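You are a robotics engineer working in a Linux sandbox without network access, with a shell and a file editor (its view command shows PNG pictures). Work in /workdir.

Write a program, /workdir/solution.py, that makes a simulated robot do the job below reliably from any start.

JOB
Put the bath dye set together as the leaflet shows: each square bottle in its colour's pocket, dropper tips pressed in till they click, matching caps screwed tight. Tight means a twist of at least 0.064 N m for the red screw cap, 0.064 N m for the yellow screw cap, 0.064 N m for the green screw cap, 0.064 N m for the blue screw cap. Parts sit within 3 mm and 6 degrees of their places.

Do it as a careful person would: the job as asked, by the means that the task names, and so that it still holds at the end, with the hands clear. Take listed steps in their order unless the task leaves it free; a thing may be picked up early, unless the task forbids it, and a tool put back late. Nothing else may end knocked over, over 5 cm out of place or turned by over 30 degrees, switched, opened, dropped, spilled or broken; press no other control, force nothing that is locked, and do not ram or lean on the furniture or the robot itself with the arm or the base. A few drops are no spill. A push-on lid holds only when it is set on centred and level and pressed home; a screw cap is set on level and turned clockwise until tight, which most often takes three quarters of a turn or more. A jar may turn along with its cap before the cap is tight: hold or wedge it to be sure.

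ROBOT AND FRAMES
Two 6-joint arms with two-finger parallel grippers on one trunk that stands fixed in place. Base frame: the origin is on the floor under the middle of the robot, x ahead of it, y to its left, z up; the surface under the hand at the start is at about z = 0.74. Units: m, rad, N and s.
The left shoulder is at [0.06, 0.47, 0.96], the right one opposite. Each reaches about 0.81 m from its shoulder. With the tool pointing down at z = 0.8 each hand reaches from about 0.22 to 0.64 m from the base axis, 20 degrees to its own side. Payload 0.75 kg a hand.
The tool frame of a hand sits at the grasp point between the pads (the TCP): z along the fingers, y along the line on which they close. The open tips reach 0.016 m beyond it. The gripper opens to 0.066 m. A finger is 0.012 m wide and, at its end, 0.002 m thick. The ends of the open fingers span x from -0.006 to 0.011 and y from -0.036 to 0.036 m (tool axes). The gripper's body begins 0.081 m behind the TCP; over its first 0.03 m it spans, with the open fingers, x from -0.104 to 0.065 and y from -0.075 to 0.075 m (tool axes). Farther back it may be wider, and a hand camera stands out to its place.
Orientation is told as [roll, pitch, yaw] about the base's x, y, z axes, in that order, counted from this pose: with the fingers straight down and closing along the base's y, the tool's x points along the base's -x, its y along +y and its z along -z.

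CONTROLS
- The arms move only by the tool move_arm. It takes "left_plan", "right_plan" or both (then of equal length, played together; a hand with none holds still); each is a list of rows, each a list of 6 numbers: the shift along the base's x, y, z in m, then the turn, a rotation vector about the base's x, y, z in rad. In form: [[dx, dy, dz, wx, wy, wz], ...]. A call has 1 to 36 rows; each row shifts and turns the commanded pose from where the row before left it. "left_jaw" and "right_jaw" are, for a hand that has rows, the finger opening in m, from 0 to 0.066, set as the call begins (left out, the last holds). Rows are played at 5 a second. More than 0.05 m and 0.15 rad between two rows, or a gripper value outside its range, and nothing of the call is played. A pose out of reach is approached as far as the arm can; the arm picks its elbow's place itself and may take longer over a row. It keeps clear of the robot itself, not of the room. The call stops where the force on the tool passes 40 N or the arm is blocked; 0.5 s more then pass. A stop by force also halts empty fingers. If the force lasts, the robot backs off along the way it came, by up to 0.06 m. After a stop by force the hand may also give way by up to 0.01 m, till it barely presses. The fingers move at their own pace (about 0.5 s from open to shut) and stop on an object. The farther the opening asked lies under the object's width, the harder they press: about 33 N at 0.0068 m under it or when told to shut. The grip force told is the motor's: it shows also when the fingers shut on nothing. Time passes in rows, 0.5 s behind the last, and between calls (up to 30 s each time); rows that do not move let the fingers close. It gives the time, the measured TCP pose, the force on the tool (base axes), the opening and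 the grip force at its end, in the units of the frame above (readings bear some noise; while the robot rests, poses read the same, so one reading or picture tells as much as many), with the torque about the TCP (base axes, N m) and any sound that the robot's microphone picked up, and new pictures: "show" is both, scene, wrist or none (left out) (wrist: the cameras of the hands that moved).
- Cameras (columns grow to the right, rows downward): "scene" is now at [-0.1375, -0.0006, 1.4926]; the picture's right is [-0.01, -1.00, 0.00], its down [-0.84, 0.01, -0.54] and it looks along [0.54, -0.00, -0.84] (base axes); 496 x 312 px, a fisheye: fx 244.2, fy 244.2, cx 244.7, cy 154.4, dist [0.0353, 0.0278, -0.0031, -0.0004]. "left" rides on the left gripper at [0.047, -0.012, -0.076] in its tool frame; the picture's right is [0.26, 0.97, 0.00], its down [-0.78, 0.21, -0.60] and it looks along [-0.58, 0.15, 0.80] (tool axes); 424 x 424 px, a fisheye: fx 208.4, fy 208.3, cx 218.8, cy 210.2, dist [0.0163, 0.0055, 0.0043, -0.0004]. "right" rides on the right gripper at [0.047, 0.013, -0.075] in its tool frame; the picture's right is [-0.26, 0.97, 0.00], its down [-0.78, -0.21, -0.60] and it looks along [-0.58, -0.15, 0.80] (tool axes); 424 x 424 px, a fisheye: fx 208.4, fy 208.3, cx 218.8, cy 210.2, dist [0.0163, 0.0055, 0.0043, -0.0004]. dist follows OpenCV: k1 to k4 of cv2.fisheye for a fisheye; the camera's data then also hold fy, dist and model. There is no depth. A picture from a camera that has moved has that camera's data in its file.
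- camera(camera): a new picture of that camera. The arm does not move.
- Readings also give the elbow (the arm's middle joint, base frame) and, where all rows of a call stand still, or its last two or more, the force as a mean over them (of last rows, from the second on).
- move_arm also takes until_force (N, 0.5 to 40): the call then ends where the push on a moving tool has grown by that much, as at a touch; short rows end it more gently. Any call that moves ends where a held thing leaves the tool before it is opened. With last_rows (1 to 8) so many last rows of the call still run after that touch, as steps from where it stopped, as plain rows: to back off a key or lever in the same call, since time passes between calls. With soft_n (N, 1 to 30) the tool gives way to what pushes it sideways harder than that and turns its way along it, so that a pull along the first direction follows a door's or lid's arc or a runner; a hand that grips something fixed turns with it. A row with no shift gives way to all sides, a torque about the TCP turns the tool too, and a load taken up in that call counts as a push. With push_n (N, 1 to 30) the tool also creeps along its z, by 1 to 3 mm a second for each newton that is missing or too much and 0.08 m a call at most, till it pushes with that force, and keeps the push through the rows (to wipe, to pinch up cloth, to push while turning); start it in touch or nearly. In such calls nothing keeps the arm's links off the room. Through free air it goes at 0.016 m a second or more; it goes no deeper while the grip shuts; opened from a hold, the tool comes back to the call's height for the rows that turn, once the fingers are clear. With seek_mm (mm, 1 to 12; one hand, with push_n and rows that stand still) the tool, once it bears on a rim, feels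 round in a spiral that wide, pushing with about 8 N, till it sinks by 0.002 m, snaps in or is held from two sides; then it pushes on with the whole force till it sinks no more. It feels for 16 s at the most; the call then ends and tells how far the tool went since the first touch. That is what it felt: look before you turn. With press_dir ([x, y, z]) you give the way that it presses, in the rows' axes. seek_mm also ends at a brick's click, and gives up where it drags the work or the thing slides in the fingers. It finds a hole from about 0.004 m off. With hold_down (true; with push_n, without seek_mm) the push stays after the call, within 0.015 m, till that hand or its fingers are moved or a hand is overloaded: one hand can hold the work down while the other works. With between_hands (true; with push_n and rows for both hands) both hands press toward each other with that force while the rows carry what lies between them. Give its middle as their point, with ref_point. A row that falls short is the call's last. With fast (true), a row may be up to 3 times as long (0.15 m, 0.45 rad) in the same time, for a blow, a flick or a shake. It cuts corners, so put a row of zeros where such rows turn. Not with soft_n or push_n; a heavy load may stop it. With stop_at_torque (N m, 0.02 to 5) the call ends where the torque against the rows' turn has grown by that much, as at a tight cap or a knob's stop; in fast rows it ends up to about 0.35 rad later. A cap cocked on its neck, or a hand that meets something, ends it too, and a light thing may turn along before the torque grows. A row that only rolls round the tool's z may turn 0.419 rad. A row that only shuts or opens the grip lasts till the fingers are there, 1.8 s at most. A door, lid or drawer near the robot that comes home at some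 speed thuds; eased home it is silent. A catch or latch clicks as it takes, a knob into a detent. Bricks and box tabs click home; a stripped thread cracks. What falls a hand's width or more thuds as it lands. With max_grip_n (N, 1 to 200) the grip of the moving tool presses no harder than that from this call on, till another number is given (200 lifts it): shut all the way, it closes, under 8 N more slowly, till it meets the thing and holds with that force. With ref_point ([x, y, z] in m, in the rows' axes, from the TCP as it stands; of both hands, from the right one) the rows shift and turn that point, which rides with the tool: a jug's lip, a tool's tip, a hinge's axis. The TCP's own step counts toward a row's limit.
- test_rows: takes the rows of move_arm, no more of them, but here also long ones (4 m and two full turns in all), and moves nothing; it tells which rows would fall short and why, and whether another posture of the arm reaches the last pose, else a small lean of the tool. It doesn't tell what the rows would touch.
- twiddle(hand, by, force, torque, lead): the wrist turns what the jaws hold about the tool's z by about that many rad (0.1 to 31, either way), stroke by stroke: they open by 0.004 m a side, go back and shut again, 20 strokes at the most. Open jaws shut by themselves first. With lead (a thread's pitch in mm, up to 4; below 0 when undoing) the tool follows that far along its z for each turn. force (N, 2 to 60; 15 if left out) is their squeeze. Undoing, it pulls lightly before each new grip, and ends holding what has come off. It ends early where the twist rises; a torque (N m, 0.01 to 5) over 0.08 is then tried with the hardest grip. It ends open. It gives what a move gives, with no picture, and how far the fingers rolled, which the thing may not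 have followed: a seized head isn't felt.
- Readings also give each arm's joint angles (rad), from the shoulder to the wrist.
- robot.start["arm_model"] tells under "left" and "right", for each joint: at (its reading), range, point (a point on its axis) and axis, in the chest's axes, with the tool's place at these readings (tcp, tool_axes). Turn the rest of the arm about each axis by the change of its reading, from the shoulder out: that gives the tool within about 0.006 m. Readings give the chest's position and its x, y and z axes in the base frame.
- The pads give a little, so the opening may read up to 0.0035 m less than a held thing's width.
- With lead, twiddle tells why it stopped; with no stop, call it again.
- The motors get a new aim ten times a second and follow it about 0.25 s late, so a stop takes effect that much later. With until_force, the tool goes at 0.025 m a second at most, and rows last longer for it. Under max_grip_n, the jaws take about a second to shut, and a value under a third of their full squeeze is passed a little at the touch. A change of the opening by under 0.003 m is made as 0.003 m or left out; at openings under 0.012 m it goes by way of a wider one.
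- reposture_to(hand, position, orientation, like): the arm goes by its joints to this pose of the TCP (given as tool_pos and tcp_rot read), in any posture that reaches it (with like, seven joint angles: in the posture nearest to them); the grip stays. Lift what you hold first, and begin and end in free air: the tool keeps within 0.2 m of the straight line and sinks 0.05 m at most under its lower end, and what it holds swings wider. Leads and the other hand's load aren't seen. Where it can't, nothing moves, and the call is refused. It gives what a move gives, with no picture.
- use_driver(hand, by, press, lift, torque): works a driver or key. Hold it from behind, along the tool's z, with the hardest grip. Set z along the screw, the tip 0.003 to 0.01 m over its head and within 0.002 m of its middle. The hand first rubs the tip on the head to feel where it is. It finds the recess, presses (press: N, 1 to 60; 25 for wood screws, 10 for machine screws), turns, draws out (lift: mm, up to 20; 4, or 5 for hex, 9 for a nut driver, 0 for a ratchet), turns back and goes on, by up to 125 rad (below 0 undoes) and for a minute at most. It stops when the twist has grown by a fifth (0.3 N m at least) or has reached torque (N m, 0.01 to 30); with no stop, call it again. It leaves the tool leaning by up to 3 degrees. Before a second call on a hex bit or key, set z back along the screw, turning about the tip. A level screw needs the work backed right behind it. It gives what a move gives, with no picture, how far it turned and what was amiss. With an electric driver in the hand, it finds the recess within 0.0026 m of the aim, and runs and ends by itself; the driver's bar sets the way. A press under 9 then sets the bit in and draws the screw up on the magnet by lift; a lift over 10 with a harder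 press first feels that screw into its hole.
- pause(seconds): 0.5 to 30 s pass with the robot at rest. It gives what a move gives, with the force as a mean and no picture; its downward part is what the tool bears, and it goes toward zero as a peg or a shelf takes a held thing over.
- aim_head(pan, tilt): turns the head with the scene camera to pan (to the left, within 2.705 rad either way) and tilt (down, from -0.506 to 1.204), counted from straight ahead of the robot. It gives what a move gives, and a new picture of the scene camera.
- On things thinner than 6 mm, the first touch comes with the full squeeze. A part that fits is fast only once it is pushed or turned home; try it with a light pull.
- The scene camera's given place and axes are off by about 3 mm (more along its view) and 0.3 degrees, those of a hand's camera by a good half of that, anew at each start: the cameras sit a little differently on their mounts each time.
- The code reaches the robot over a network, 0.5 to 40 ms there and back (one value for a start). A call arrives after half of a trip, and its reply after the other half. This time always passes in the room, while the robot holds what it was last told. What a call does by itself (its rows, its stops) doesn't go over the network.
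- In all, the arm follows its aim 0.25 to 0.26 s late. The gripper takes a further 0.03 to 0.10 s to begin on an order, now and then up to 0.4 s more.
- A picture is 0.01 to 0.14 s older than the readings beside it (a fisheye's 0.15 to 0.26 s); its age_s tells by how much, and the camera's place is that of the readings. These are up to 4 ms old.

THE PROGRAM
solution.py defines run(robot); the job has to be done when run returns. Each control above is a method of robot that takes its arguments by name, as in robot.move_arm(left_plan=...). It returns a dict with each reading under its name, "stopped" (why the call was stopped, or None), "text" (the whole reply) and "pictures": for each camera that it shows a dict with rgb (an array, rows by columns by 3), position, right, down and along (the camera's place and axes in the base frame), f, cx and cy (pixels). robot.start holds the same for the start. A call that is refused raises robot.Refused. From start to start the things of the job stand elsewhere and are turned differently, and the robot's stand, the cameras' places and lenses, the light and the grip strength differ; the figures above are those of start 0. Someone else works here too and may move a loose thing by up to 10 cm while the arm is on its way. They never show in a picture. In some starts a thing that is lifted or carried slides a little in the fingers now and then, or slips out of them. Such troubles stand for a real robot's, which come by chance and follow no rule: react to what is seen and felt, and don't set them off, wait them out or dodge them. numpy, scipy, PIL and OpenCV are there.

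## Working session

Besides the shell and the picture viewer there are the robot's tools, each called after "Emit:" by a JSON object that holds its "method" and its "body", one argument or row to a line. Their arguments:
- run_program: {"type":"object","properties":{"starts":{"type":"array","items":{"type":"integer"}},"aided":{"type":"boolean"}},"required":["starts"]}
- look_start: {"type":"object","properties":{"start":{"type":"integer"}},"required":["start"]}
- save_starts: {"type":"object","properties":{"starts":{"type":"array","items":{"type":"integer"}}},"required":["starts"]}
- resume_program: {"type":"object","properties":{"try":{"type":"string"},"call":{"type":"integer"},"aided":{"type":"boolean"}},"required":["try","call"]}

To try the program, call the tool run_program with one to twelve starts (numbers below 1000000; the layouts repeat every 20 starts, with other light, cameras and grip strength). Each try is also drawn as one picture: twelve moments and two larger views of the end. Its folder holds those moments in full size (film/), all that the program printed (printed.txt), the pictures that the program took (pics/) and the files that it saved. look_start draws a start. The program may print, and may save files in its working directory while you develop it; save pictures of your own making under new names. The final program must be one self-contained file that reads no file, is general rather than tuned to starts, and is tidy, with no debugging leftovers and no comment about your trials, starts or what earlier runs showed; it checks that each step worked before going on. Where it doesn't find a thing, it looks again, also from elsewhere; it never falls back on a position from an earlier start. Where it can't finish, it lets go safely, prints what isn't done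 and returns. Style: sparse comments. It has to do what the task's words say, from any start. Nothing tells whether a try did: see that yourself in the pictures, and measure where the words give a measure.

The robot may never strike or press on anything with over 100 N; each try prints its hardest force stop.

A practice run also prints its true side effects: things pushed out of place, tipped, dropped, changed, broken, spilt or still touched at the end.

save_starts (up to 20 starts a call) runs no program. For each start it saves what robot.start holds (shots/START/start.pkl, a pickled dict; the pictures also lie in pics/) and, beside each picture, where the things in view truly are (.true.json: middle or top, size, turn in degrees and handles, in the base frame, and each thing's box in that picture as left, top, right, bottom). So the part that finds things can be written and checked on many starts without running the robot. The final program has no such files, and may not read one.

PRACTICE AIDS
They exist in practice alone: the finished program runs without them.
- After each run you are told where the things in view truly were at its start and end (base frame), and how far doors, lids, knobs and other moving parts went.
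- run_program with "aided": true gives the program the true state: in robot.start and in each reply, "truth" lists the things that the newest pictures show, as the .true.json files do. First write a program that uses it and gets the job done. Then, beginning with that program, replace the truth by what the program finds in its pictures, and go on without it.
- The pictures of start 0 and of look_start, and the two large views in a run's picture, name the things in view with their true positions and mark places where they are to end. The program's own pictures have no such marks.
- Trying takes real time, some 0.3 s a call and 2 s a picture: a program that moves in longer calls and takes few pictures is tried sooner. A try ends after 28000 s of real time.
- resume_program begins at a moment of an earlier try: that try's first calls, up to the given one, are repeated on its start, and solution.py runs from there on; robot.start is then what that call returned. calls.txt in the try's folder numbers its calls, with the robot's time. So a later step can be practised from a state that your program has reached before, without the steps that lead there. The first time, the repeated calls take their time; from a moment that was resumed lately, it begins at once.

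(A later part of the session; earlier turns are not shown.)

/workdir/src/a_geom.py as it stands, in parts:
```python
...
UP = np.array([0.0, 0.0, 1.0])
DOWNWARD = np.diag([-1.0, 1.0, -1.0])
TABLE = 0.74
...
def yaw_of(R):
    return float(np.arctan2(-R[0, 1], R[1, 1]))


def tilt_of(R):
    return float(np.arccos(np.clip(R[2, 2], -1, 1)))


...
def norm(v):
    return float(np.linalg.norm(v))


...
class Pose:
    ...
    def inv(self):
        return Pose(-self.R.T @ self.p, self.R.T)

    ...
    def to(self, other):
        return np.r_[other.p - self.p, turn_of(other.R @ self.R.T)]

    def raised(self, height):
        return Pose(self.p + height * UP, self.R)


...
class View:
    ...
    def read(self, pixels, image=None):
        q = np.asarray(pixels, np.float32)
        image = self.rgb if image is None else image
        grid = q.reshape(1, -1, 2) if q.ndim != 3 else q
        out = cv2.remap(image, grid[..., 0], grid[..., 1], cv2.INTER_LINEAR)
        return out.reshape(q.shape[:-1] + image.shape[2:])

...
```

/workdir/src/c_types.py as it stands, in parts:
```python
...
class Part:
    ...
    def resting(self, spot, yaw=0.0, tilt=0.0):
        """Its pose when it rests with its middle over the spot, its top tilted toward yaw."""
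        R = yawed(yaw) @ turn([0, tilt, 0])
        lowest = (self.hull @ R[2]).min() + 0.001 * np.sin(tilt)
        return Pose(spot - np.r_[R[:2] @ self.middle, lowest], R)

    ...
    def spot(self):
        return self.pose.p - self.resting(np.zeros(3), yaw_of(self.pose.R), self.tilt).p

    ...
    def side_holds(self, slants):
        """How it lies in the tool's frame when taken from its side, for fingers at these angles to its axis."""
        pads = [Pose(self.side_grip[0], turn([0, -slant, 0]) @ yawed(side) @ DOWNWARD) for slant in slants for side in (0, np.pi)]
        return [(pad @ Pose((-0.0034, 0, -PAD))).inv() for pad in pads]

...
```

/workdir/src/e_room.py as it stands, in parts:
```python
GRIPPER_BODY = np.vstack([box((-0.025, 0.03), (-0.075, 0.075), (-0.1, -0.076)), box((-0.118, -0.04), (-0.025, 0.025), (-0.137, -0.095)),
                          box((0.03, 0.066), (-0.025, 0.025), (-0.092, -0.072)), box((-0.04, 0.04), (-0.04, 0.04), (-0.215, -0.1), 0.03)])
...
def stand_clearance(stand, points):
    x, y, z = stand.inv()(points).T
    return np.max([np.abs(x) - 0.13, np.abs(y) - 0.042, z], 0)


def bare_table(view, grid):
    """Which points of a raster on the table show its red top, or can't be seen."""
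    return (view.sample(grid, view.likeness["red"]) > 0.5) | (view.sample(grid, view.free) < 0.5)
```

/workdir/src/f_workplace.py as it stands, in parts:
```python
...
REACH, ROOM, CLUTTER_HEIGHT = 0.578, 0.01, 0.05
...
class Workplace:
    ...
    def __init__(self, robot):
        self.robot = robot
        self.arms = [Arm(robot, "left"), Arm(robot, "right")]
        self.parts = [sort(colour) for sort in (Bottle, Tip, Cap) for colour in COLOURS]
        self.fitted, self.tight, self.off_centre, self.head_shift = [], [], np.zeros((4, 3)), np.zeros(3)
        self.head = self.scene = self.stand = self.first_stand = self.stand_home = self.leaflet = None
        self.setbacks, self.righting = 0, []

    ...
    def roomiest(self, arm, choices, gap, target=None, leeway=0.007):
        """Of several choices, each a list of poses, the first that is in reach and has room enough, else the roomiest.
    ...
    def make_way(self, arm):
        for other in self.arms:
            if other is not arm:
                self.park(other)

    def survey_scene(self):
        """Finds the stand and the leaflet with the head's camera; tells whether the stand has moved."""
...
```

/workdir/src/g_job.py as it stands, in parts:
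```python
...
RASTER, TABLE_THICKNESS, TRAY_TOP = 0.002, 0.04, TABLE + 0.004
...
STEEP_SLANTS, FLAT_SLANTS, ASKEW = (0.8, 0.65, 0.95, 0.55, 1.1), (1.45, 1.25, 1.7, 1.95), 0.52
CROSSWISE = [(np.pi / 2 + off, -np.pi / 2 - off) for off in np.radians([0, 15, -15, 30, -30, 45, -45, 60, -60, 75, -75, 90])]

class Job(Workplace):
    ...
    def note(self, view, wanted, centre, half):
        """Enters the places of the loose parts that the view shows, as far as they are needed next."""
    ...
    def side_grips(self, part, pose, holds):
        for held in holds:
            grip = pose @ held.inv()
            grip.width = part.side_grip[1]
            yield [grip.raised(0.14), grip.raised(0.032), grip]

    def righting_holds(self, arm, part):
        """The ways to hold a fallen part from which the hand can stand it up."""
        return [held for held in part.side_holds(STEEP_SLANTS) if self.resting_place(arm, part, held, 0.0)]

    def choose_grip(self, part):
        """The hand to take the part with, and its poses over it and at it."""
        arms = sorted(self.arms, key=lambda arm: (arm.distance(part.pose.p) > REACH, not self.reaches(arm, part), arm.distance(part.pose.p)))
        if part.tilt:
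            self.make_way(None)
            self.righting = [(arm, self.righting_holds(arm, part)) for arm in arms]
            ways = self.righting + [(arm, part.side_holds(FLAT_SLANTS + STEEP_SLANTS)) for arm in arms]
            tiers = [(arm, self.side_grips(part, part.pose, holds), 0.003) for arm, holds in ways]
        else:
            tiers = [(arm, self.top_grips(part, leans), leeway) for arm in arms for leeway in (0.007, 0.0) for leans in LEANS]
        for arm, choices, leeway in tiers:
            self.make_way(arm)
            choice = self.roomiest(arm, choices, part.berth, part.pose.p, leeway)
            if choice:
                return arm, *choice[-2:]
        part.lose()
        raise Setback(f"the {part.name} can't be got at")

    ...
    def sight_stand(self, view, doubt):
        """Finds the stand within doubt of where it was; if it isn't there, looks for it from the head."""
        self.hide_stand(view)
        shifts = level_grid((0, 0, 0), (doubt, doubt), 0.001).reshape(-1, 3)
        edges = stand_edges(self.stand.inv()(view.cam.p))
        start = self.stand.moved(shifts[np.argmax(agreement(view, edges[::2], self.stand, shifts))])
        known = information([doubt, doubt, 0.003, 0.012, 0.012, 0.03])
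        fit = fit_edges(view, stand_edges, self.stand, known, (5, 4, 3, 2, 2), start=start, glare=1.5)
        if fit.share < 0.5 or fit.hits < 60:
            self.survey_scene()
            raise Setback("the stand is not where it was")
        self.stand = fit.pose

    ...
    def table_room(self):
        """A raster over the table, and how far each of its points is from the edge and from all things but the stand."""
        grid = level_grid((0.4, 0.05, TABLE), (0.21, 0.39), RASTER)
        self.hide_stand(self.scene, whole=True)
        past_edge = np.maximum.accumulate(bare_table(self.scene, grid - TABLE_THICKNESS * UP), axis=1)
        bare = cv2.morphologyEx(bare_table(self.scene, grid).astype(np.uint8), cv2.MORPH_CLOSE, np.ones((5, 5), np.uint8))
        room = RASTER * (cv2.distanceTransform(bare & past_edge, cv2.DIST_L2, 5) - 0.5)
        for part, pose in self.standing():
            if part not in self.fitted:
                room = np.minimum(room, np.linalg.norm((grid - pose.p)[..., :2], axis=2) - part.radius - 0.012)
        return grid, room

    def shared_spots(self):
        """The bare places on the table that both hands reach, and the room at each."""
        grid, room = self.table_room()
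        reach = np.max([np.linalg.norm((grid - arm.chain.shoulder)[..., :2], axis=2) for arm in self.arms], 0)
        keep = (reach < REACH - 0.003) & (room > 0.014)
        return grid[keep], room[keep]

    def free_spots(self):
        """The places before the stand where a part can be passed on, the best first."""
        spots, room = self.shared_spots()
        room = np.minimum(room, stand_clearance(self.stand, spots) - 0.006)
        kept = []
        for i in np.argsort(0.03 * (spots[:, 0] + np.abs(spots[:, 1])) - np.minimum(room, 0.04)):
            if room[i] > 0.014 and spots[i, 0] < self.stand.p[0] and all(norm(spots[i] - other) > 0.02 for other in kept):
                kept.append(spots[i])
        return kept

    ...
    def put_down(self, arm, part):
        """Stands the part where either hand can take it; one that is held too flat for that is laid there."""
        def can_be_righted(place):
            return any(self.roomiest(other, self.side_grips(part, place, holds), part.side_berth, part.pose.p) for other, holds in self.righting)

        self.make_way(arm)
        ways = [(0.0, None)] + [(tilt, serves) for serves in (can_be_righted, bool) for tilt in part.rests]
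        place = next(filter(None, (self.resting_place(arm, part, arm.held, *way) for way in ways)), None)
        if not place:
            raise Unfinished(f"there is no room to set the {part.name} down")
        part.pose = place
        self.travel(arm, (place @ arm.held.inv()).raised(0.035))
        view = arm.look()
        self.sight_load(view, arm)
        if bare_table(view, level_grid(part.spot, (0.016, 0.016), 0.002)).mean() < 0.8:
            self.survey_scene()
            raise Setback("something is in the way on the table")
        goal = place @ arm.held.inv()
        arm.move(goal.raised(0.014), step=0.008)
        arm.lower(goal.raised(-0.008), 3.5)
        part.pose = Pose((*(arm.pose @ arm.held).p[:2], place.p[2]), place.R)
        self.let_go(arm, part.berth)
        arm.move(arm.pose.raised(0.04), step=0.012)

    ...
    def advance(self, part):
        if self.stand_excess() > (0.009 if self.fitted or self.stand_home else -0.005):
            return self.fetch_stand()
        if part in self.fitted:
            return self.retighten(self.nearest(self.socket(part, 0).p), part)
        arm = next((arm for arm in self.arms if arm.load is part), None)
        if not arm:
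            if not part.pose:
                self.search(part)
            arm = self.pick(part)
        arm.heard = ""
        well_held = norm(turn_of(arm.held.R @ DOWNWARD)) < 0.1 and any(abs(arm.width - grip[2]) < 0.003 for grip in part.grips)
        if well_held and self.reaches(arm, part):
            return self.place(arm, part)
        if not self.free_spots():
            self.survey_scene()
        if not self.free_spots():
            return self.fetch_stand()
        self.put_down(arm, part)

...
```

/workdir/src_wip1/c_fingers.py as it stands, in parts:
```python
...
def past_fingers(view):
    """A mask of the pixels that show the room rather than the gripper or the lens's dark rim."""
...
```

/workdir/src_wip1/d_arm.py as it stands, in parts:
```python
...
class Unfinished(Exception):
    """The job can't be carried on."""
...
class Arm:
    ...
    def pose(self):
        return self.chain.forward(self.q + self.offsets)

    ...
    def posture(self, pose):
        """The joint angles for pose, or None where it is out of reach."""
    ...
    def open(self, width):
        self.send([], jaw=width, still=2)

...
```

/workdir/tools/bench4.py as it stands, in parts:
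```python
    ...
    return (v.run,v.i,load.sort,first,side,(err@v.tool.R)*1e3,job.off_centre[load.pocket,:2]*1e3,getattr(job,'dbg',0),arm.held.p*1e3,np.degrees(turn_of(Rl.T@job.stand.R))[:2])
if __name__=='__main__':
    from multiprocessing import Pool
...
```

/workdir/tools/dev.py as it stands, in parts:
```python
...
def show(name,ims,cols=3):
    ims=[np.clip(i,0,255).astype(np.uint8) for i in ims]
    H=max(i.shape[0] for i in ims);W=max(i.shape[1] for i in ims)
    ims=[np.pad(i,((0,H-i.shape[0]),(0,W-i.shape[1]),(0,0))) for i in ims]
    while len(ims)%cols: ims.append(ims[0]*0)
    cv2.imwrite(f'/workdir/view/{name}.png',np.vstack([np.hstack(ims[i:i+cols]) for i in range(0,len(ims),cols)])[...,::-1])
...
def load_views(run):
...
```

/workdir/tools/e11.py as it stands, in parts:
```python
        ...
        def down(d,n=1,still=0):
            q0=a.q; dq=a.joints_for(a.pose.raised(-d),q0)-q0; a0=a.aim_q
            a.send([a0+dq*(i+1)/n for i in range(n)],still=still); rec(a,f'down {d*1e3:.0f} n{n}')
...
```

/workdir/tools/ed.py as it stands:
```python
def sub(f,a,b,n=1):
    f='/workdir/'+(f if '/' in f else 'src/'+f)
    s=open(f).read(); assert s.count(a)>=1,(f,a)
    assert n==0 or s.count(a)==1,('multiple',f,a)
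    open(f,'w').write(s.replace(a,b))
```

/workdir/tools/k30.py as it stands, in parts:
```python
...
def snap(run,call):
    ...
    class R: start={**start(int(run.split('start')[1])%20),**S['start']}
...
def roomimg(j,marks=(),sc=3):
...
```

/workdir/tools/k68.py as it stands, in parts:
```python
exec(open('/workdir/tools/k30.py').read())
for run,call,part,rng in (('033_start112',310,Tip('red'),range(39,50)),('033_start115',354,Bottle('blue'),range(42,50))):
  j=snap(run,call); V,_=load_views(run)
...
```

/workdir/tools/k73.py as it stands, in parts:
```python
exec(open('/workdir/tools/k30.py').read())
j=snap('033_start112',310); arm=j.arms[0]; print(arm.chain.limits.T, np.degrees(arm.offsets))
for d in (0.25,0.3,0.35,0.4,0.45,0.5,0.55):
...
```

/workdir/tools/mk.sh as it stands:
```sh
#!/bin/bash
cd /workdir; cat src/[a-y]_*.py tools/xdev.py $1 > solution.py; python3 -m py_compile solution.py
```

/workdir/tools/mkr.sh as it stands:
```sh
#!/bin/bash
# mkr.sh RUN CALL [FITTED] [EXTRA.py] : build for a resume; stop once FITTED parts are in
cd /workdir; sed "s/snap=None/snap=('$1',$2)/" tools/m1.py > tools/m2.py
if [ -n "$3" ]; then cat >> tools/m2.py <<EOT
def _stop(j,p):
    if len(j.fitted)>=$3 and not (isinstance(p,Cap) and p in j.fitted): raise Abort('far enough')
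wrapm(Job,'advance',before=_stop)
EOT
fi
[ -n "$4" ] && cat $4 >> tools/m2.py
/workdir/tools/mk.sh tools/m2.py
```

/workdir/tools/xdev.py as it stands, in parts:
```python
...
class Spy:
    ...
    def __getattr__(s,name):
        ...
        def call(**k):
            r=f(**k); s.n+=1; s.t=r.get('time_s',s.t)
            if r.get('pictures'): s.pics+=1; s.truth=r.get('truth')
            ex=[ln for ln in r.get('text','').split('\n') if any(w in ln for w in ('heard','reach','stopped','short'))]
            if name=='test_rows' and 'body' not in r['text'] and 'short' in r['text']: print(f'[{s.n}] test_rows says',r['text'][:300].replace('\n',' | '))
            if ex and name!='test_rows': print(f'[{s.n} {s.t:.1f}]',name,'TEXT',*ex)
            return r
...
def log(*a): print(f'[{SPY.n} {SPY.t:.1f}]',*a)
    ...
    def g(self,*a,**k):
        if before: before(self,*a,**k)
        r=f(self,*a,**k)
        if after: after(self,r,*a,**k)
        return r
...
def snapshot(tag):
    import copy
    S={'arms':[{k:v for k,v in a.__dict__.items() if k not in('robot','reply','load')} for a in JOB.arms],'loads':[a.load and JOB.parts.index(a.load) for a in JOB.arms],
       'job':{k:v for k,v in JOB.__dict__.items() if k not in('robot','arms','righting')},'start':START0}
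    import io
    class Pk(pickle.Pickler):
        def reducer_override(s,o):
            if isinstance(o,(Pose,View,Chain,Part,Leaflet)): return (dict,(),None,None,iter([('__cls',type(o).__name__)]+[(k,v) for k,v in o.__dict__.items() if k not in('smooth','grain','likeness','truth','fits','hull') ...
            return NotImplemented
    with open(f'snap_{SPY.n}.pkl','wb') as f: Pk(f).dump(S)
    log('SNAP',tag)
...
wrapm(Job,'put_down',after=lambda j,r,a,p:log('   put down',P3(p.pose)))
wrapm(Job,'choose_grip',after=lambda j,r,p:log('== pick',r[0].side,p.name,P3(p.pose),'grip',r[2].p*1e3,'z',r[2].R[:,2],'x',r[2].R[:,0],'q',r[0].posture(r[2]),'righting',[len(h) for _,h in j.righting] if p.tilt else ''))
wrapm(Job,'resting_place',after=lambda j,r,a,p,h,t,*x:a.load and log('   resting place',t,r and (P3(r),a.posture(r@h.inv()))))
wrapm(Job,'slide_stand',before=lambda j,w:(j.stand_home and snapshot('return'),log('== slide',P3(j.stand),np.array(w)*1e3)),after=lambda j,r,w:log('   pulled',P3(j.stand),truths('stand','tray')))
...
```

View /workdir/view/f.png

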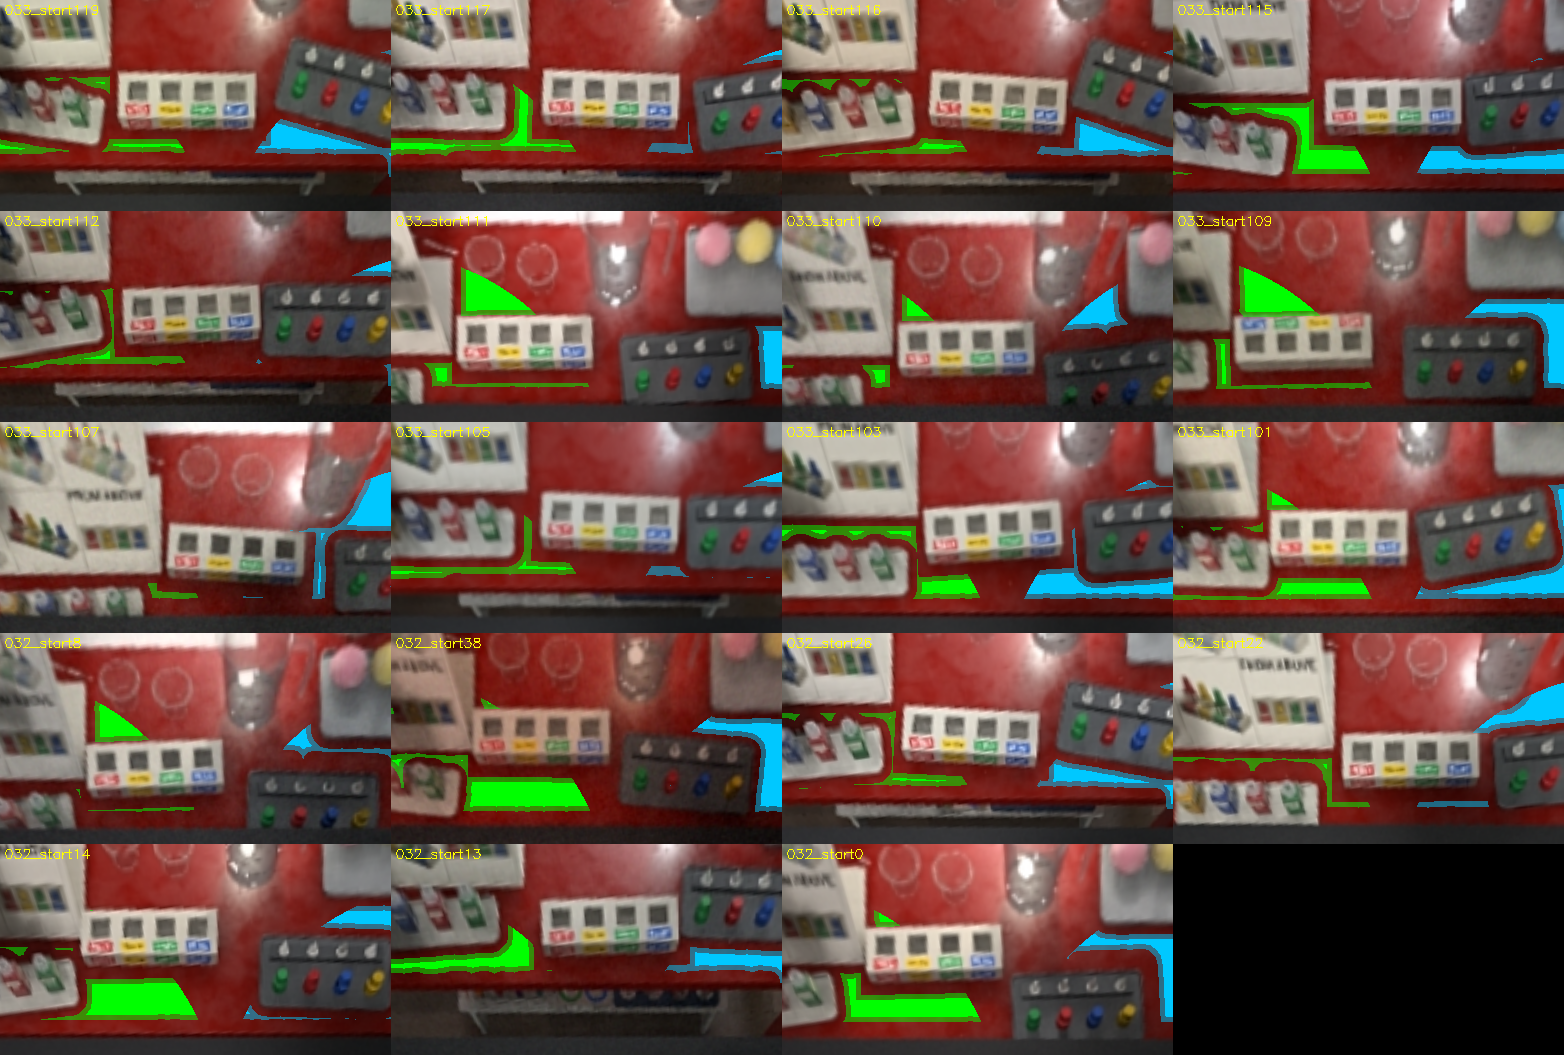

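```bash
cd /workdir; cat > /tmp/e3.py <<'EOF'
exec(open('tools/ed.py').read())
s=open('src/g_job.py').read()
a=s.index('    def shared_spots(self):'); b=s.index('        if not place:\n            raise Unfinished(f"there is no room')
s=s[:a]+'''    def bare_spots(self, arms):
        """The bare places on the table that all these hands reach, and the room at each."""
        grid, room = self.table_room()
        reach = np.max([np.linalg.norm((grid - arm.chain.shoulder)[..., :2], axis=2) for arm in arms], 0)
        keep = (reach < REACH - 0.003) & (room > 0.014)
        return grid[keep], room[keep]

    def free_spots(self, arms, spacing=0.02):
        """The places before the stand where these hands can set a part down, the best first."""
        spots, room = self.bare_spots(arms)
        room = np.minimum(room, stand_clearance(self.stand, spots) - 0.006)
        kept = []
        for i in np.argsort(0.03 * (spots[:, 0] + np.abs(spots[:, 1])) - np.minimum(room, 0.04)):
            if room[i] > 0.014 and spots[i, 0] < self.stand.p[0] and all(norm(spots[i] - other) > spacing for other in kept):
                kept.append(spots[i])
        return kept

    def places(self, part, arms, tilt):
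        """The poses in which a part that is held from its side might be set down, along the table's edge if it can be."""
        spots = self.free_spots(arms, 0.035)
        for place in (part.resting(spot, yaw, tilt) for yaws in CROSSWISE for spot in spots for yaw in yaws):
            shadow = place(part.hull) * [1, 1, 0] + TABLE * UP
            turned = norm(place.to(part.pose)[3:]) > 0.2
            if not tilt or (turned and stand_clearance(self.stand, shadow).min() > 0.006 and bare_table(self.scene, shadow).mean() > 0.9):
                yield place

    def resting_place(self, arm, part, held, places):
        """The first of the places where the hand has room to set down the part that it holds so; None if there is none."""
        downs = (place @ held.inv() for place in places)
        choice = self.roomiest(arm, ([down.raised(0.12), down.raised(0.035), down] for down in downs), part.opening, part.pose.p)
        return choice and choice[-1] @ held

    def put_down(self, arm, part):
        """Stands the part on the table. One that is held too flat for that is laid where it can be taken more steeply."""
        def can_be_righted(place):
            return self.roomiest(arm, self.side_grips(part, place, self.righting[arm]), part.side_berth, part.pose.p, 0.012)

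        self.make_way(arm)
        if tilt_of(arm.held.R @ DOWNWARD) < ASKEW:
            ways = [(part.resting(spot, yaw) for spot in self.free_spots(self.arms) for yaw in (0, np.pi, -0.4, 0.4))]
        else:
            ways = [self.places(part, [arm], 0.0)] + [filter(can_be_righted, self.places(part, [arm], tilt)) for tilt in part.rests]
            ways += [self.places(part, self.arms, tilt) for tilt in part.rests]
        place = next(filter(None, (self.resting_place(arm, part, arm.held, places) for places in ways)), None)
'''+s[b:]
open('src/g_job.py','w').write(s)
sub('g_job.py','''if self.resting_place(arm, part, held, 0.0)]''','''if self.resting_place(arm, part, held, self.places(part, [arm], 0.0))]''')
sub('g_job.py','''            self.righting = [(arm, self.righting_holds(arm, part)) for arm in arms]
            ways = self.righting + [(arm, part.side_holds(FLAT_SLANTS + STEEP_SLANTS)) for arm in arms]
''','''            self.righting = {arm: self.righting_holds(arm, part) for arm in arms}
            arms.sort(key=lambda arm: -len(self.righting[arm]))
            ways = [(arm, self.righting[arm]) for arm in arms] + [(arm, part.side_holds(FLAT_SLANTS + STEEP_SLANTS)) for arm in arms]
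''')
sub('g_job.py','np.radians([0, 15, -15, 30, -30, 45, -45, 60, -60, 75, -75, 90])','np.radians([0, 25, -25, 55, -55, 90])')
sub('g_job.py','spots, room = self.shared_spots()','spots, room = self.bare_spots(self.arms)')
sub('g_job.py','self.free_spots():','self.free_spots(self.arms):',0)
sub('f_workplace.py','self.setbacks, self.righting = 0, []','self.setbacks, self.righting = 0, {}')
X='tools/xdev.py'
sub(X,"[len(h) for _,h in j.righting]","[(a.side,len(h)) for a,h in j.righting.items()]")
sub(X,"after=lambda j,r,a,p,h,t,*x:a.load and log('   resting place',t,r and","after=lambda j,r,a,p,h,*x:a.load and log('   resting place',r and")
EOF
python3 /tmp/e3.py; cat > tools/k70.py <<'EOF'
exec(open('/workdir/tools/k30.py').read())
class Got(Exception): pass
def offline(j):
    def admits(g):
        pts=g(GRIPPER_BODY); return not ((pts[:,0]<0.225)&(pts[:,2]<0.83)).any()
    for a in j.arms: a.admits=admits
    j.make_way=lambda a:None
    def travel(*a,**k): raise Got
    j.travel=travel
    return j
def desc(arm,g): return f"{arm.side} p {g.p*1e3} z {g.R[:,2]} x {g.R[:,0]} q {arm.posture(g)}"
def trial(j,part,verbose=True):
    t=time.time(); steps=0
    while steps<5:
        steps+=1
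        try: arm,hover,grip=j.choose_grip(part)
        except Setback as e: return 'nogrip%d'%steps
        if verbose: print('  righting',[(a.side,len(h)) for a,h in j.righting.items()],'pick',desc(arm,grip),'%.1fs'%(time.time()-t))
        arm.load,arm.held=part,grip.inv()@part.pose
        try: j.put_down(arm,part)
        except Got: pass
        except Unfinished: return 'noplace%d'%steps
        finally: arm.load=None
        place=part.pose
        if verbose: print('  put',place.p*1e3,round(np.degrees(yaw_of(place.R))),round(np.degrees(tilt_of(place.R))),desc(arm,place@arm.held.inv()),'%.1fs'%(time.time()-t))
        if not part.tilt: return 'ok%d'%steps
    return 'loop'
if __name__=='__main__' and len(sys.argv)==1:
  for run,call,k,i in (('033_start112',310,4,40),('033_start115',354,3,43)):
    j=offline(snap(run,call)); V,_=load_views(run); part=j.parts[k]; v=V[i]; v.free=past_fingers(v)
    j.note(v,part,np.array((0.31,0.0,0.744)),0.18); print(run,part.name,part.pose and (part.pose.p*1e3,np.degrees(yaw_of(part.pose.R)),part.tilt),'spots',len(j.free_spots(j.arms)),j.stand.p)
    if part.pose: print(trial(j,part))
EOF
python3 tools/k70.py
```

```text
033_start112 dropper tip of the red bottle (array([293.76,   4.62, 751.88]), np.float64(161.05151150864623), 1.89) spots 4 [0.39 0.05 0.77]
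  righting [('left', 6), ('right', 8)] pick right p [279.91   9.37 760.23] z [-0.06  0.02 -1.  ] x [ 0.94 -0.32 -0.06] q [ 1.09  0.87  1.21  0.13  1.09 -1.75] 33.6s
  put [ 300.63 -345.64  748.47] 115 62 right p [ 298.93 -342.    764.84] z [-0.32  0.69 -0.64] x [ 0.27 -0.58 -0.76] q [-0.06  0.57  2.26  0.98  1.06 -2.84] 48.0s
  righting [('right', 6), ('left', 6)] pick right p [ 296.84 -337.51  766.34] z [ 0.12 -0.25 -0.96] x [-0.41  0.87 -0.28] q [ 0.68  0.31  2.37 -0.43  0.62  2.25] 84.7s
  put [ 304.  -292.   748.5] 90 0 right p [ 304.   -303.54  764.83] z [-0.    0.72 -0.7 ] x [0.   0.7  0.72] q [0.07 0.48 2.48 1.56 0.83 0.23] 87.4s
ok2
033_start115 blue bottle (array([296.13,  21.41, 761.55]), np.float64(68.39897755384128), 1.57) spots 7 [0.38 0.   0.77]
  righting [('right', 9), ('left', 9)] pick right p [312.87  63.65 780.14] z [ 0.14  0.35 -0.93] x [-0.34 -0.86 -0.37] q [ 1.14  0.83  1.29  0.01  0.64 -0.1 ] 33.2s
  put [ 316. -278.  757.] -90 90 right p [ 316.   -323.44  775.58] z [ 0.   -0.37 -0.93] x [-0.    0.93 -0.37] q [ 0.73  0.42  2.15 -0.41  0.87  2.57] 61.7s
  righting [('right', 9), ('left', 9)] pick right p [ 316.   -332.57  771.2 ] z [ 0.    0.58 -0.81] x [-0.    0.81  0.58] q [0.1  0.38 2.45 1.19 0.66 0.54] 101.5s
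  put [ 372. -248.  740.] -35 0 right p [ 360.4  -239.88  794.58] z [ 0.67 -0.47 -0.58] x [-0.48  0.33 -0.81] q [ 1.11  0.61  2.03 -1.17  1.09  2.58] 105.2s
ok2
```

```bash
cd /workdir; cat > tools/k75.py <<'EOF'
exec(open('/workdir/tools/k30.py').read())
ims=[]
for run,call in (('033_start112',310),('033_start115',354)):
    j=snap(run,call); ims+=roomimg(j,[(np.array(j.free_spots([j.arms[1]],0.035)),(0,255,0)),(np.array(j.free_spots([j.arms[0]],0.035)),(255,255,0))],2)
show('f',ims,2)
EOF
python3 tools/k75.py
```

```text
(no output)
```

View /workdir/view/f.png

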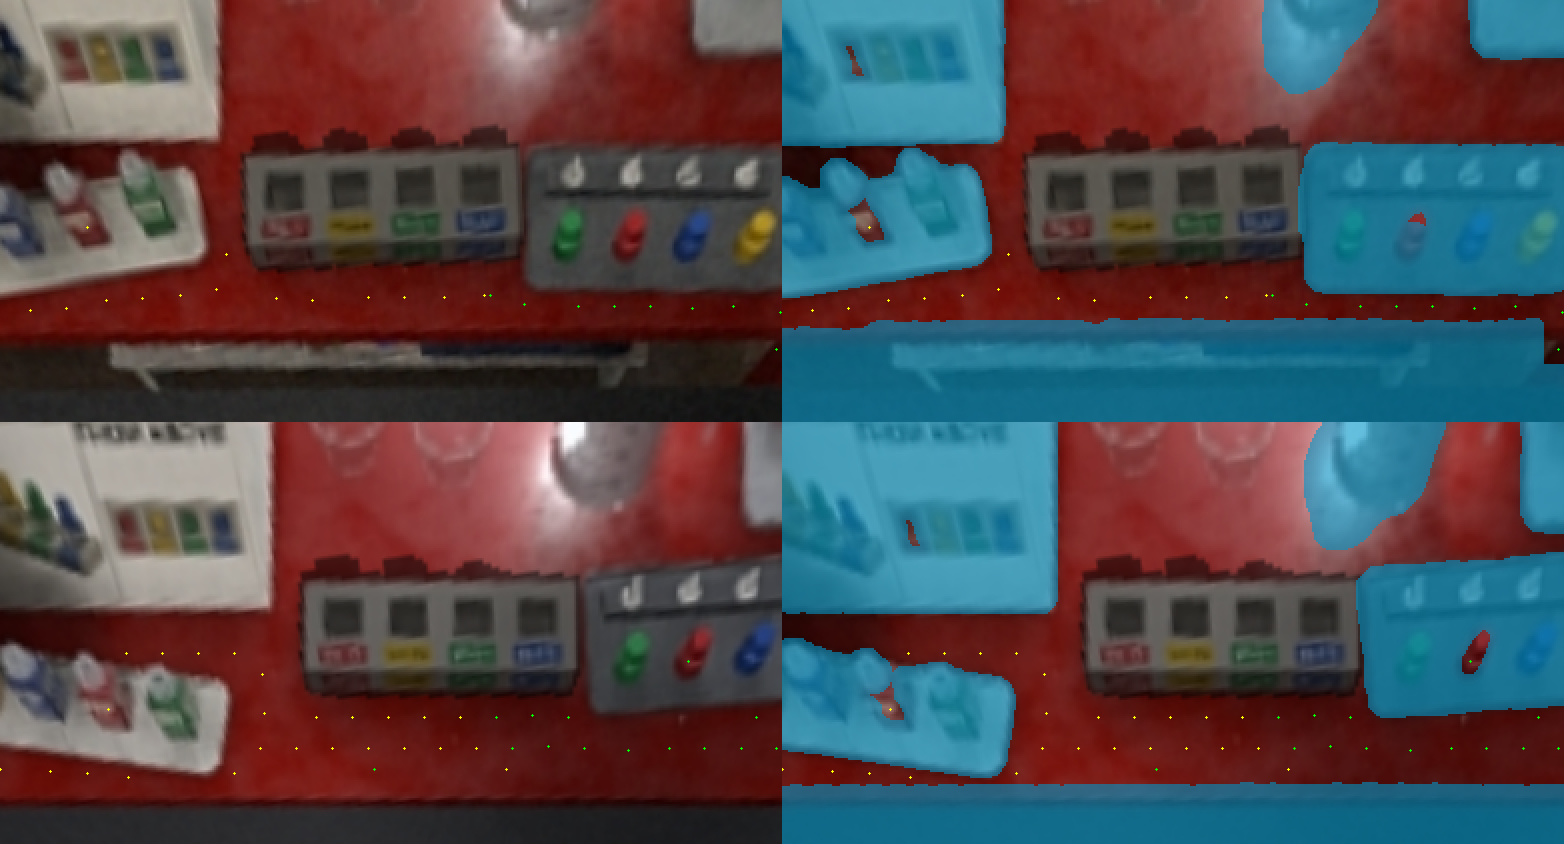

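```bash
cd /workdir; cat > /tmp/e4.py <<'EOF'
exec(open('tools/ed.py').read())
sub('g_job.py','''        room = RASTER * (cv2.distanceTransform(bare & past_edge, cv2.DIST_L2, 5) - 0.5)
''','''        _, patch = cv2.connectedComponents(bare & past_edge)
        top = patch == np.bincount(patch.ravel(), patch.ravel() > 0).argmax()
        room = RASTER * (cv2.distanceTransform(top.astype(np.uint8), cv2.DIST_L2, 5) - 0.5)
''')
sub('g_job.py','''        keep = (reach < REACH - 0.003) & (room > 0.014)
''','''        keep = (reach > 0.33) & (reach < REACH - 0.003) & (room > 0.014)
''')
EOF
python3 /tmp/e4.py; python3 tools/k70.py; cat > tools/k76.py <<'EOF'
import sys
sys.argv.append('x')
exec(open('/workdir/tools/k70.py').read())
rng=np.random.default_rng(int(sys.argv[1])); seen=set()
for run in sorted(glob.glob('/workdir/runs/03[23]_start*'))[::-1][int(sys.argv[1])::2]:
    run=os.path.basename(run); lay=int(run.split('start')[1])%20
    if lay in seen: continue
    seen.add(lay); calls=sorted(int(f.split('_')[-1][:-4]) for f in glob.glob(f'/workdir/runs/{run}/snap_*.pkl'))
    for sort in (Bottle,Tip,Cap):
        for c in calls:
            j=offline(snap(run,c))
            if len(j.fitted)>={Bottle:3,Tip:5,Cap:9}[sort] and not any(a.load for a in j.arms): break
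        part=next((p for p in j.parts if p not in j.fitted),None)
        sp=j.free_spots(j.arms)
        if not sp or not isinstance(part,sort): print(run,sort.sort,'no spots'); continue
        for _ in range(50):
            pose=part.resting(sp[0]+np.r_[rng.normal(0,0.012,2),0],rng.uniform(-np.pi,np.pi),part.rests[-1])
            if stand_clearance(j.stand,pose(part.hull)).min()>0.002: break
        part.pose=pose; t=time.time()
        print(run,sort.sort,np.round(part.spot[:2]*1e3),round(np.degrees(yaw_of(pose.R))),trial(j,part,False),np.round(part.spot[:2]*1e3),'%.0fs'%(time.time()-t),flush=True)
EOF
(timeout 3000 python3 tools/k76.py 0 > /tmp/k76_0.txt 2>&1 &) ; (timeout 3000 python3 tools/k76.py 1 > /tmp/k76_1.txt 2>&1 &); sleep 400; cat /tmp/k76_?.txt
```

```text
033_start112 dropper tip of the red bottle (array([293.76,   4.62, 751.88]), np.float64(161.05151150864623), 1.89) spots 4 [0.39 0.05 0.77]
  righting [('left', 6), ('right', 6)] pick left p [279.91   9.37 760.23] z [-0.06  0.02 -1.  ] x [ 0.94 -0.32 -0.06] q [ 1.13  0.84  1.29  0.02  1.03 -2.39] 41.1s
  put [312.   170.22 748.47] -90 62 left p [312.   166.2  764.84] z [ 0.   -0.76 -0.64] x [ 0.    0.64 -0.76] q [ 0.56  0.56  2.3   1.84  0.72 -2.79] 56.1s
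  righting [('left', 6), ('right', 6)] pick left p [312.   161.26 766.34] z [ 0.    0.28 -0.96] x [-0.   -0.96 -0.28] q [ 0.99  0.64  1.71 -0.21  1.01  2.64] 97.0s
  put [384.  354.  748.5] 65 0 left p [379.12 343.54 764.83] z [ 0.3   0.65 -0.7 ] x [0.29 0.63 0.72] q [ 0.8   0.62  2.04 -0.92  1.01 -0.54] 99.4s
ok2
033_start115 blue bottle (array([296.13,  21.41, 761.55]), np.float64(68.39897755384128), 1.57) spots 7 [0.38 0.   0.77]
  righting [('right', 8), ('left', 9)] pick left p [312.27  62.14 779.93] z [-0.04 -0.11 -0.99] x [ 0.37  0.92 -0.12] q [ 0.95  0.65  1.59  0.2   0.87 -1.12] 37.4s
  put [320. 214. 757.] -90 90 left p [320.   170.18 775.37] z [ 0.    0.12 -0.99] x [ 0.   -0.99 -0.12] q [ 0.87  0.53  1.84 -0.03  0.9   2.47] 46.0s
  righting [('left', 9), ('right', 9)] pick left p [320.   160.45 772.41] z [ 0.    0.45 -0.89] x [-0.    0.89  0.45] q [ 0.97  0.73  1.53 -0.19  1.32 -0.51] 86.6s
  put [380. 278. 740.] 65 0 left p [373.5  264.07 793.57] z [ 0.38  0.81 -0.45] x [-0.19 -0.41 -0.89] q [ 0.97  0.8   1.7  -0.79  1.52  2.55] 91.0s
ok2
Still running in the background as job /tmp/bash_jobs.1000/2af9afcb36e8 (pid 11935).
```

```bash
cd /workdir; sleep 500; cat /tmp/k76_?.txt
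```

```text
033_start119 bottle [303.  -7.] -179 ok2 [ 324. -184.] 38s
033_start119 dropper tip [290.  -3.] 83 ok2 [396. -92.] 96s
033_start119 cap [309.  -7.] 15 ok2 [310. 230.] 100s
033_start116 bottle [301.   9.] 54 ok2 [312.  14.] 36s
033_start116 dropper tip [302.  17.] -131 ok2 [308. 232.] 74s
033_start116 cap [320.  21.] -68 ok2 [310. 186.] 73s
033_start112 bottle [306.  -6.] 156 ok2 [312. 128.] 42s
Traceback (most recent call last):
  File "/workdir/tools/k76.py", line 20, in <module>
    print(run,sort.sort,np.round(part.spot[:2]*1e3),round(np.degrees(yaw_of(pose.R))),trial(j,part,False),np.round(part.spot[:2]*1e3),'%.0fs'%(time.time()-t),flush=True)
                                                                                                                   ^^^^^^^^^
  File "<string>", line 514, in spot
AttributeError: 'NoneType' object has no attribute 'p'
033_start117 bottle [302.  17.] -28 ok1 [318.   6.] 13s
033_start117 dropper tip [310.  13.] 18 ok2 [320. 130.] 100s
033_start117 cap [320.   6.] 14 ok2 [320.  98.] 87s
033_start115 bottle [275.  -2.] -71 ok1 [264.  66.] 36s
033_start115 dropper tip no spots
033_start115 cap no spots
033_start111 bottle [271.   2.] -35 ok1 [300.   2.] 18s
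033_start111 dropper tip [255.  -1.] 90 loop [264.   2.] 137s
033_start111 cap [261.  18.] 173 loop [264.   2.] 114s
033_start109 bottle [231. -17.] 15 ok1 [300.   6.] 16s
033_start109 dropper tip [259.   9.] 169 loop [264.   6.] 120s
033_start109 cap [265.  31.] 44 loop [266.   6.] 103s
033_start105 bottle [308.  11.] 122 ok2 [318.  66.] 25s
033_start105 dropper tip [315.  17.] 91 ok2 [314. 212.] 67s
```

```bash
cd /workdir; pkill -f k76.py; cat /tmp/k76_1.txt | tail -4; python3 - <<'EOF'
exec(open('tools/ed.py').read())
sub('g_job.py','self.make_way(None)','self.survey_scene()')
sub('tools/k70.py',"    j.make_way=lambda a:None\n","    j.make_way=lambda a:None; j.survey_scene=lambda:None\n")
sub('tools/xdev.py',"'body' not in r['text'] and 'short' in r['text']","'body' not in r['text'] and 'would fall short' in r['text']")
EOF
tools/mkr.sh 033_start112 310 5
```

```text
033_start109 cap [265.  31.] 44 loop [266.   6.] 103s
033_start105 bottle [308.  11.] 122 ok2 [318.  66.] 25s
033_start105 dropper tip [315.  17.] 91 ok2 [314. 212.] 67s
033_start105 cap [310.  21.] 66 ok2 [314. 212.] 70s
```

Emit:
{"method": "resume_program", "body": {
  "try": "033_start112",
  "call": 310,
  "aided": true
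}}

```text
start 112: the program ran to its end; ended at 661 s after 199 calls; force stops 0; side effects: none; picture: runs/041_start112/film.png
truly, at the start (base frame, m): dye stand middle [0.477, 0.076, 0.757], turned -89.0 degrees; red stock bottle middle [0.376, 0.343, 0.782], turned -78.0 degrees; yellow stock bottle middle [0.354, 0.473, 0.782], turned -86.0 degrees; green stock bottle middle [0.386, 0.278, 0.782], turned -77.0 degrees; blue stock bottle middle [0.365, 0.408, 0.782], turned -83.0 degrees; dropper tip middle [0.42, -0.131, 0.764], turned -91.0 degrees; red screw cap middle [0.356, -0.184, 0.764], turned -91.0 degrees; dropper tip middle [0.419, -0.187, 0.764], turned -91.0 degrees; yellow screw cap middle [0.355, -0.304, 0.764], turned -91.0 degrees; dropper tip middle [0.418, -0.243, 0.764], turned -91.0 degrees; green screw cap middle [0.357, -0.124, 0.764], turned -91.0 degrees; dropper tip middle [0.418, -0.299, 0.764], turned -91.0 degrees; blue screw cap middle [0.355, -0.244, 0.764], turned -91.0 degrees; cap tray middle [0.384, -0.214, 0.748], turned -91.0 degrees; measuring jug middle [0.615, -0.125, 0.812], turned -90.0 degrees; bottle tray middle [0.37, 0.375, 0.745], turned -81.0 degrees
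truly, at the end (base frame, m): dye stand middle [0.388, 0.055, 0.757], turned -88.0 degrees; red stock bottle middle [0.394, 0.148, 0.788], turned 1.0 degrees; yellow stock bottle middle [0.396, 0.086, 0.788], turned -89.0 degrees; green stock bottle middle [0.397, 0.025, 0.788], turned 1.0 degrees; blue stock bottle middle [0.399, -0.038, 0.788], turned -178.0 degrees; dropper tip middle [0.422, -0.131, 0.764], turned -91.0 degrees; red screw cap middle [0.358, -0.184, 0.764], turned -91.0 degrees; yellow screw cap middle [0.357, -0.304, 0.764], turned -91.0 degrees; green screw cap middle [0.359, -0.124, 0.764], turned -91.0 degrees; dropper tip middle [0.394, 0.148, 0.834], turned -165.0 degrees; blue screw cap middle [0.357, -0.244, 0.764], turned -91.0 degrees; spare cup middle [0.63, 0.14, 0.763], turned -90.0 degrees; bottle tray middle [0.37, 0.375, 0.745], turned -81.0 degrees; dye set leaflet middle [0.565, 0.43, 0.873], turned -90.0 degrees; stir stick middle [0.69, 0.26, 0.741], turned 70.0 degrees; measuring jug middle [0.615, -0.125, 0.812], turned -90.0 degrees
t_socket 135/191 at [395.68 149.85 750.24] moved [ 0.22 -0.43 -0.  ] [ 0.01 -0.    0.35]
[496 649.4]       off centre [0.43 0.21]
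[497 650.6]    settled left p [397.37 150.55 867.2 ] err [-1.04  0.49 -1.16] [ 0.2  -0.09  0.21] F [1.5, -1.6, 2.0] Mz 0.05 gap 11.5 g 30.7
[499 651.6]    v15 fit sight_load 40/41 at [394.44 150.94 844.53] moved [-0.12 -0.03  0.15] [-0.    0.02  0.  ]
[499 651.6]    v15 fit sight_load 39/41 at [394.46 150.93 844.52] moved [-0.1  -0.04  0.13] [-0.    0.01  0.  ]
[499 651.6]       held [ 3.09 -0.09 21.96] [-0.    0.03 -0.  ] | [([0.394, 0.149, 0.85], 1)]
[499 651.6]    v15 fit sight_stand 281/292 at [390.45  57.48 774.18] moved [-0.14  0.37 -0.12] [-0.07  0.19  0.01]
[499 651.6]    v15 fit sight_socket 143/186 at [395.44 150.08 749.98] moved [ 0.21 -0.53 -0.01] [-0.   -0.01  0.38]
[499 651.6]       off centre [0.53 0.19]
[499 651.6]    settled left p [397.47 151.04 866.51] err [-1.21  0.57 -0.45] [ 0.32 -0.21  0.21] F [1.4, -1.0, 2.1] Mz 0.05 gap 11.5 g 31.2
[499 651.6]       start foot err [-1.07  0.77 20.73] sag [ 4.03 21.65  4.23 -4.33  5.83  8.95] play [ 2.59 19.14  6.8   2.34  3.36  2.85]
[500 652.6]       step foot err [ 1.01 -0.5  19.36] [-0.15 -0.62 -0.42] F [1.5, -1.6, 2.1] q-aim [ 2.44  2.02  6.44 -0.31  1.22  1.97]
[501 653.4]       step foot err [ 0.61 -1.16 17.4 ] [-0.21 -0.39 -0.25] F [0.9, -1.2, 2.4] q-aim [ 2.36  0.5   5.24 -4.36 -0.26  0.63]
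[502 654.1]       step foot err [-0.15 -0.17 13.03] [ 0.2  -0.1  -0.18] F [-0.3, 0.1, 2.0] q-aim [ 2.75  2.77  6.42 -1.74 -0.77  3.34]
[503 654.8]       step foot err [-0.1   0.06 10.14] [ 0.25  0.01 -0.28] F [-1.8, 0.1, 2.5] q-aim [ 1.99  1.8   7.7  -0.11  8.14 -0.43]
[504 655.5]       step foot err [ 0.27 -0.23  6.76] [ 0.25  0.12 -0.28] F [-1.6, 1.6, 1.1] q-aim [ 1.25  2.96  7.11 -2.31  7.81 -0.21]
[505 656.3]       step foot err [ 1.13 -1.09  5.81] [ 0.08 -0.11 -0.27] F [-2.4, 2.4, 5.9] q-aim [ 1.67 -1.83  7.68 -5.17  4.29  2.15]
[505 656.3]    lowered left 5.8 left p [399.71 149.29 851.58] err [ 1.07 -1.15  5.82] [ 0.08 -0.11 -0.27] F [-2.4, 2.4, 5.9] Mz 0.01 gap 11.5 g 30.7
[506 657.2] move_arm TEXT heard: snap
[506 657.2]       bear 8 left p [398.1  149.92 850.12] err [-1.61  0.63 -1.46] [-0.01  0.4  -0.  ] F [-3.4, 2.5, 9.0] Mz -0.02 gap 11.5 g 31.1 q5 0.77 lag 5.6 strain 0.024
[508 659.5]    open left p [398.93 148.85 850.5 ] F [1.3, -0.8, 1.0] Mz 0.02 gap 27.4 g 0.0
[509 661.0] ABORT far enough
[509 661.0] max rss MB 128 cpu 101.372826961
[509 661.0] END pictures 16
```

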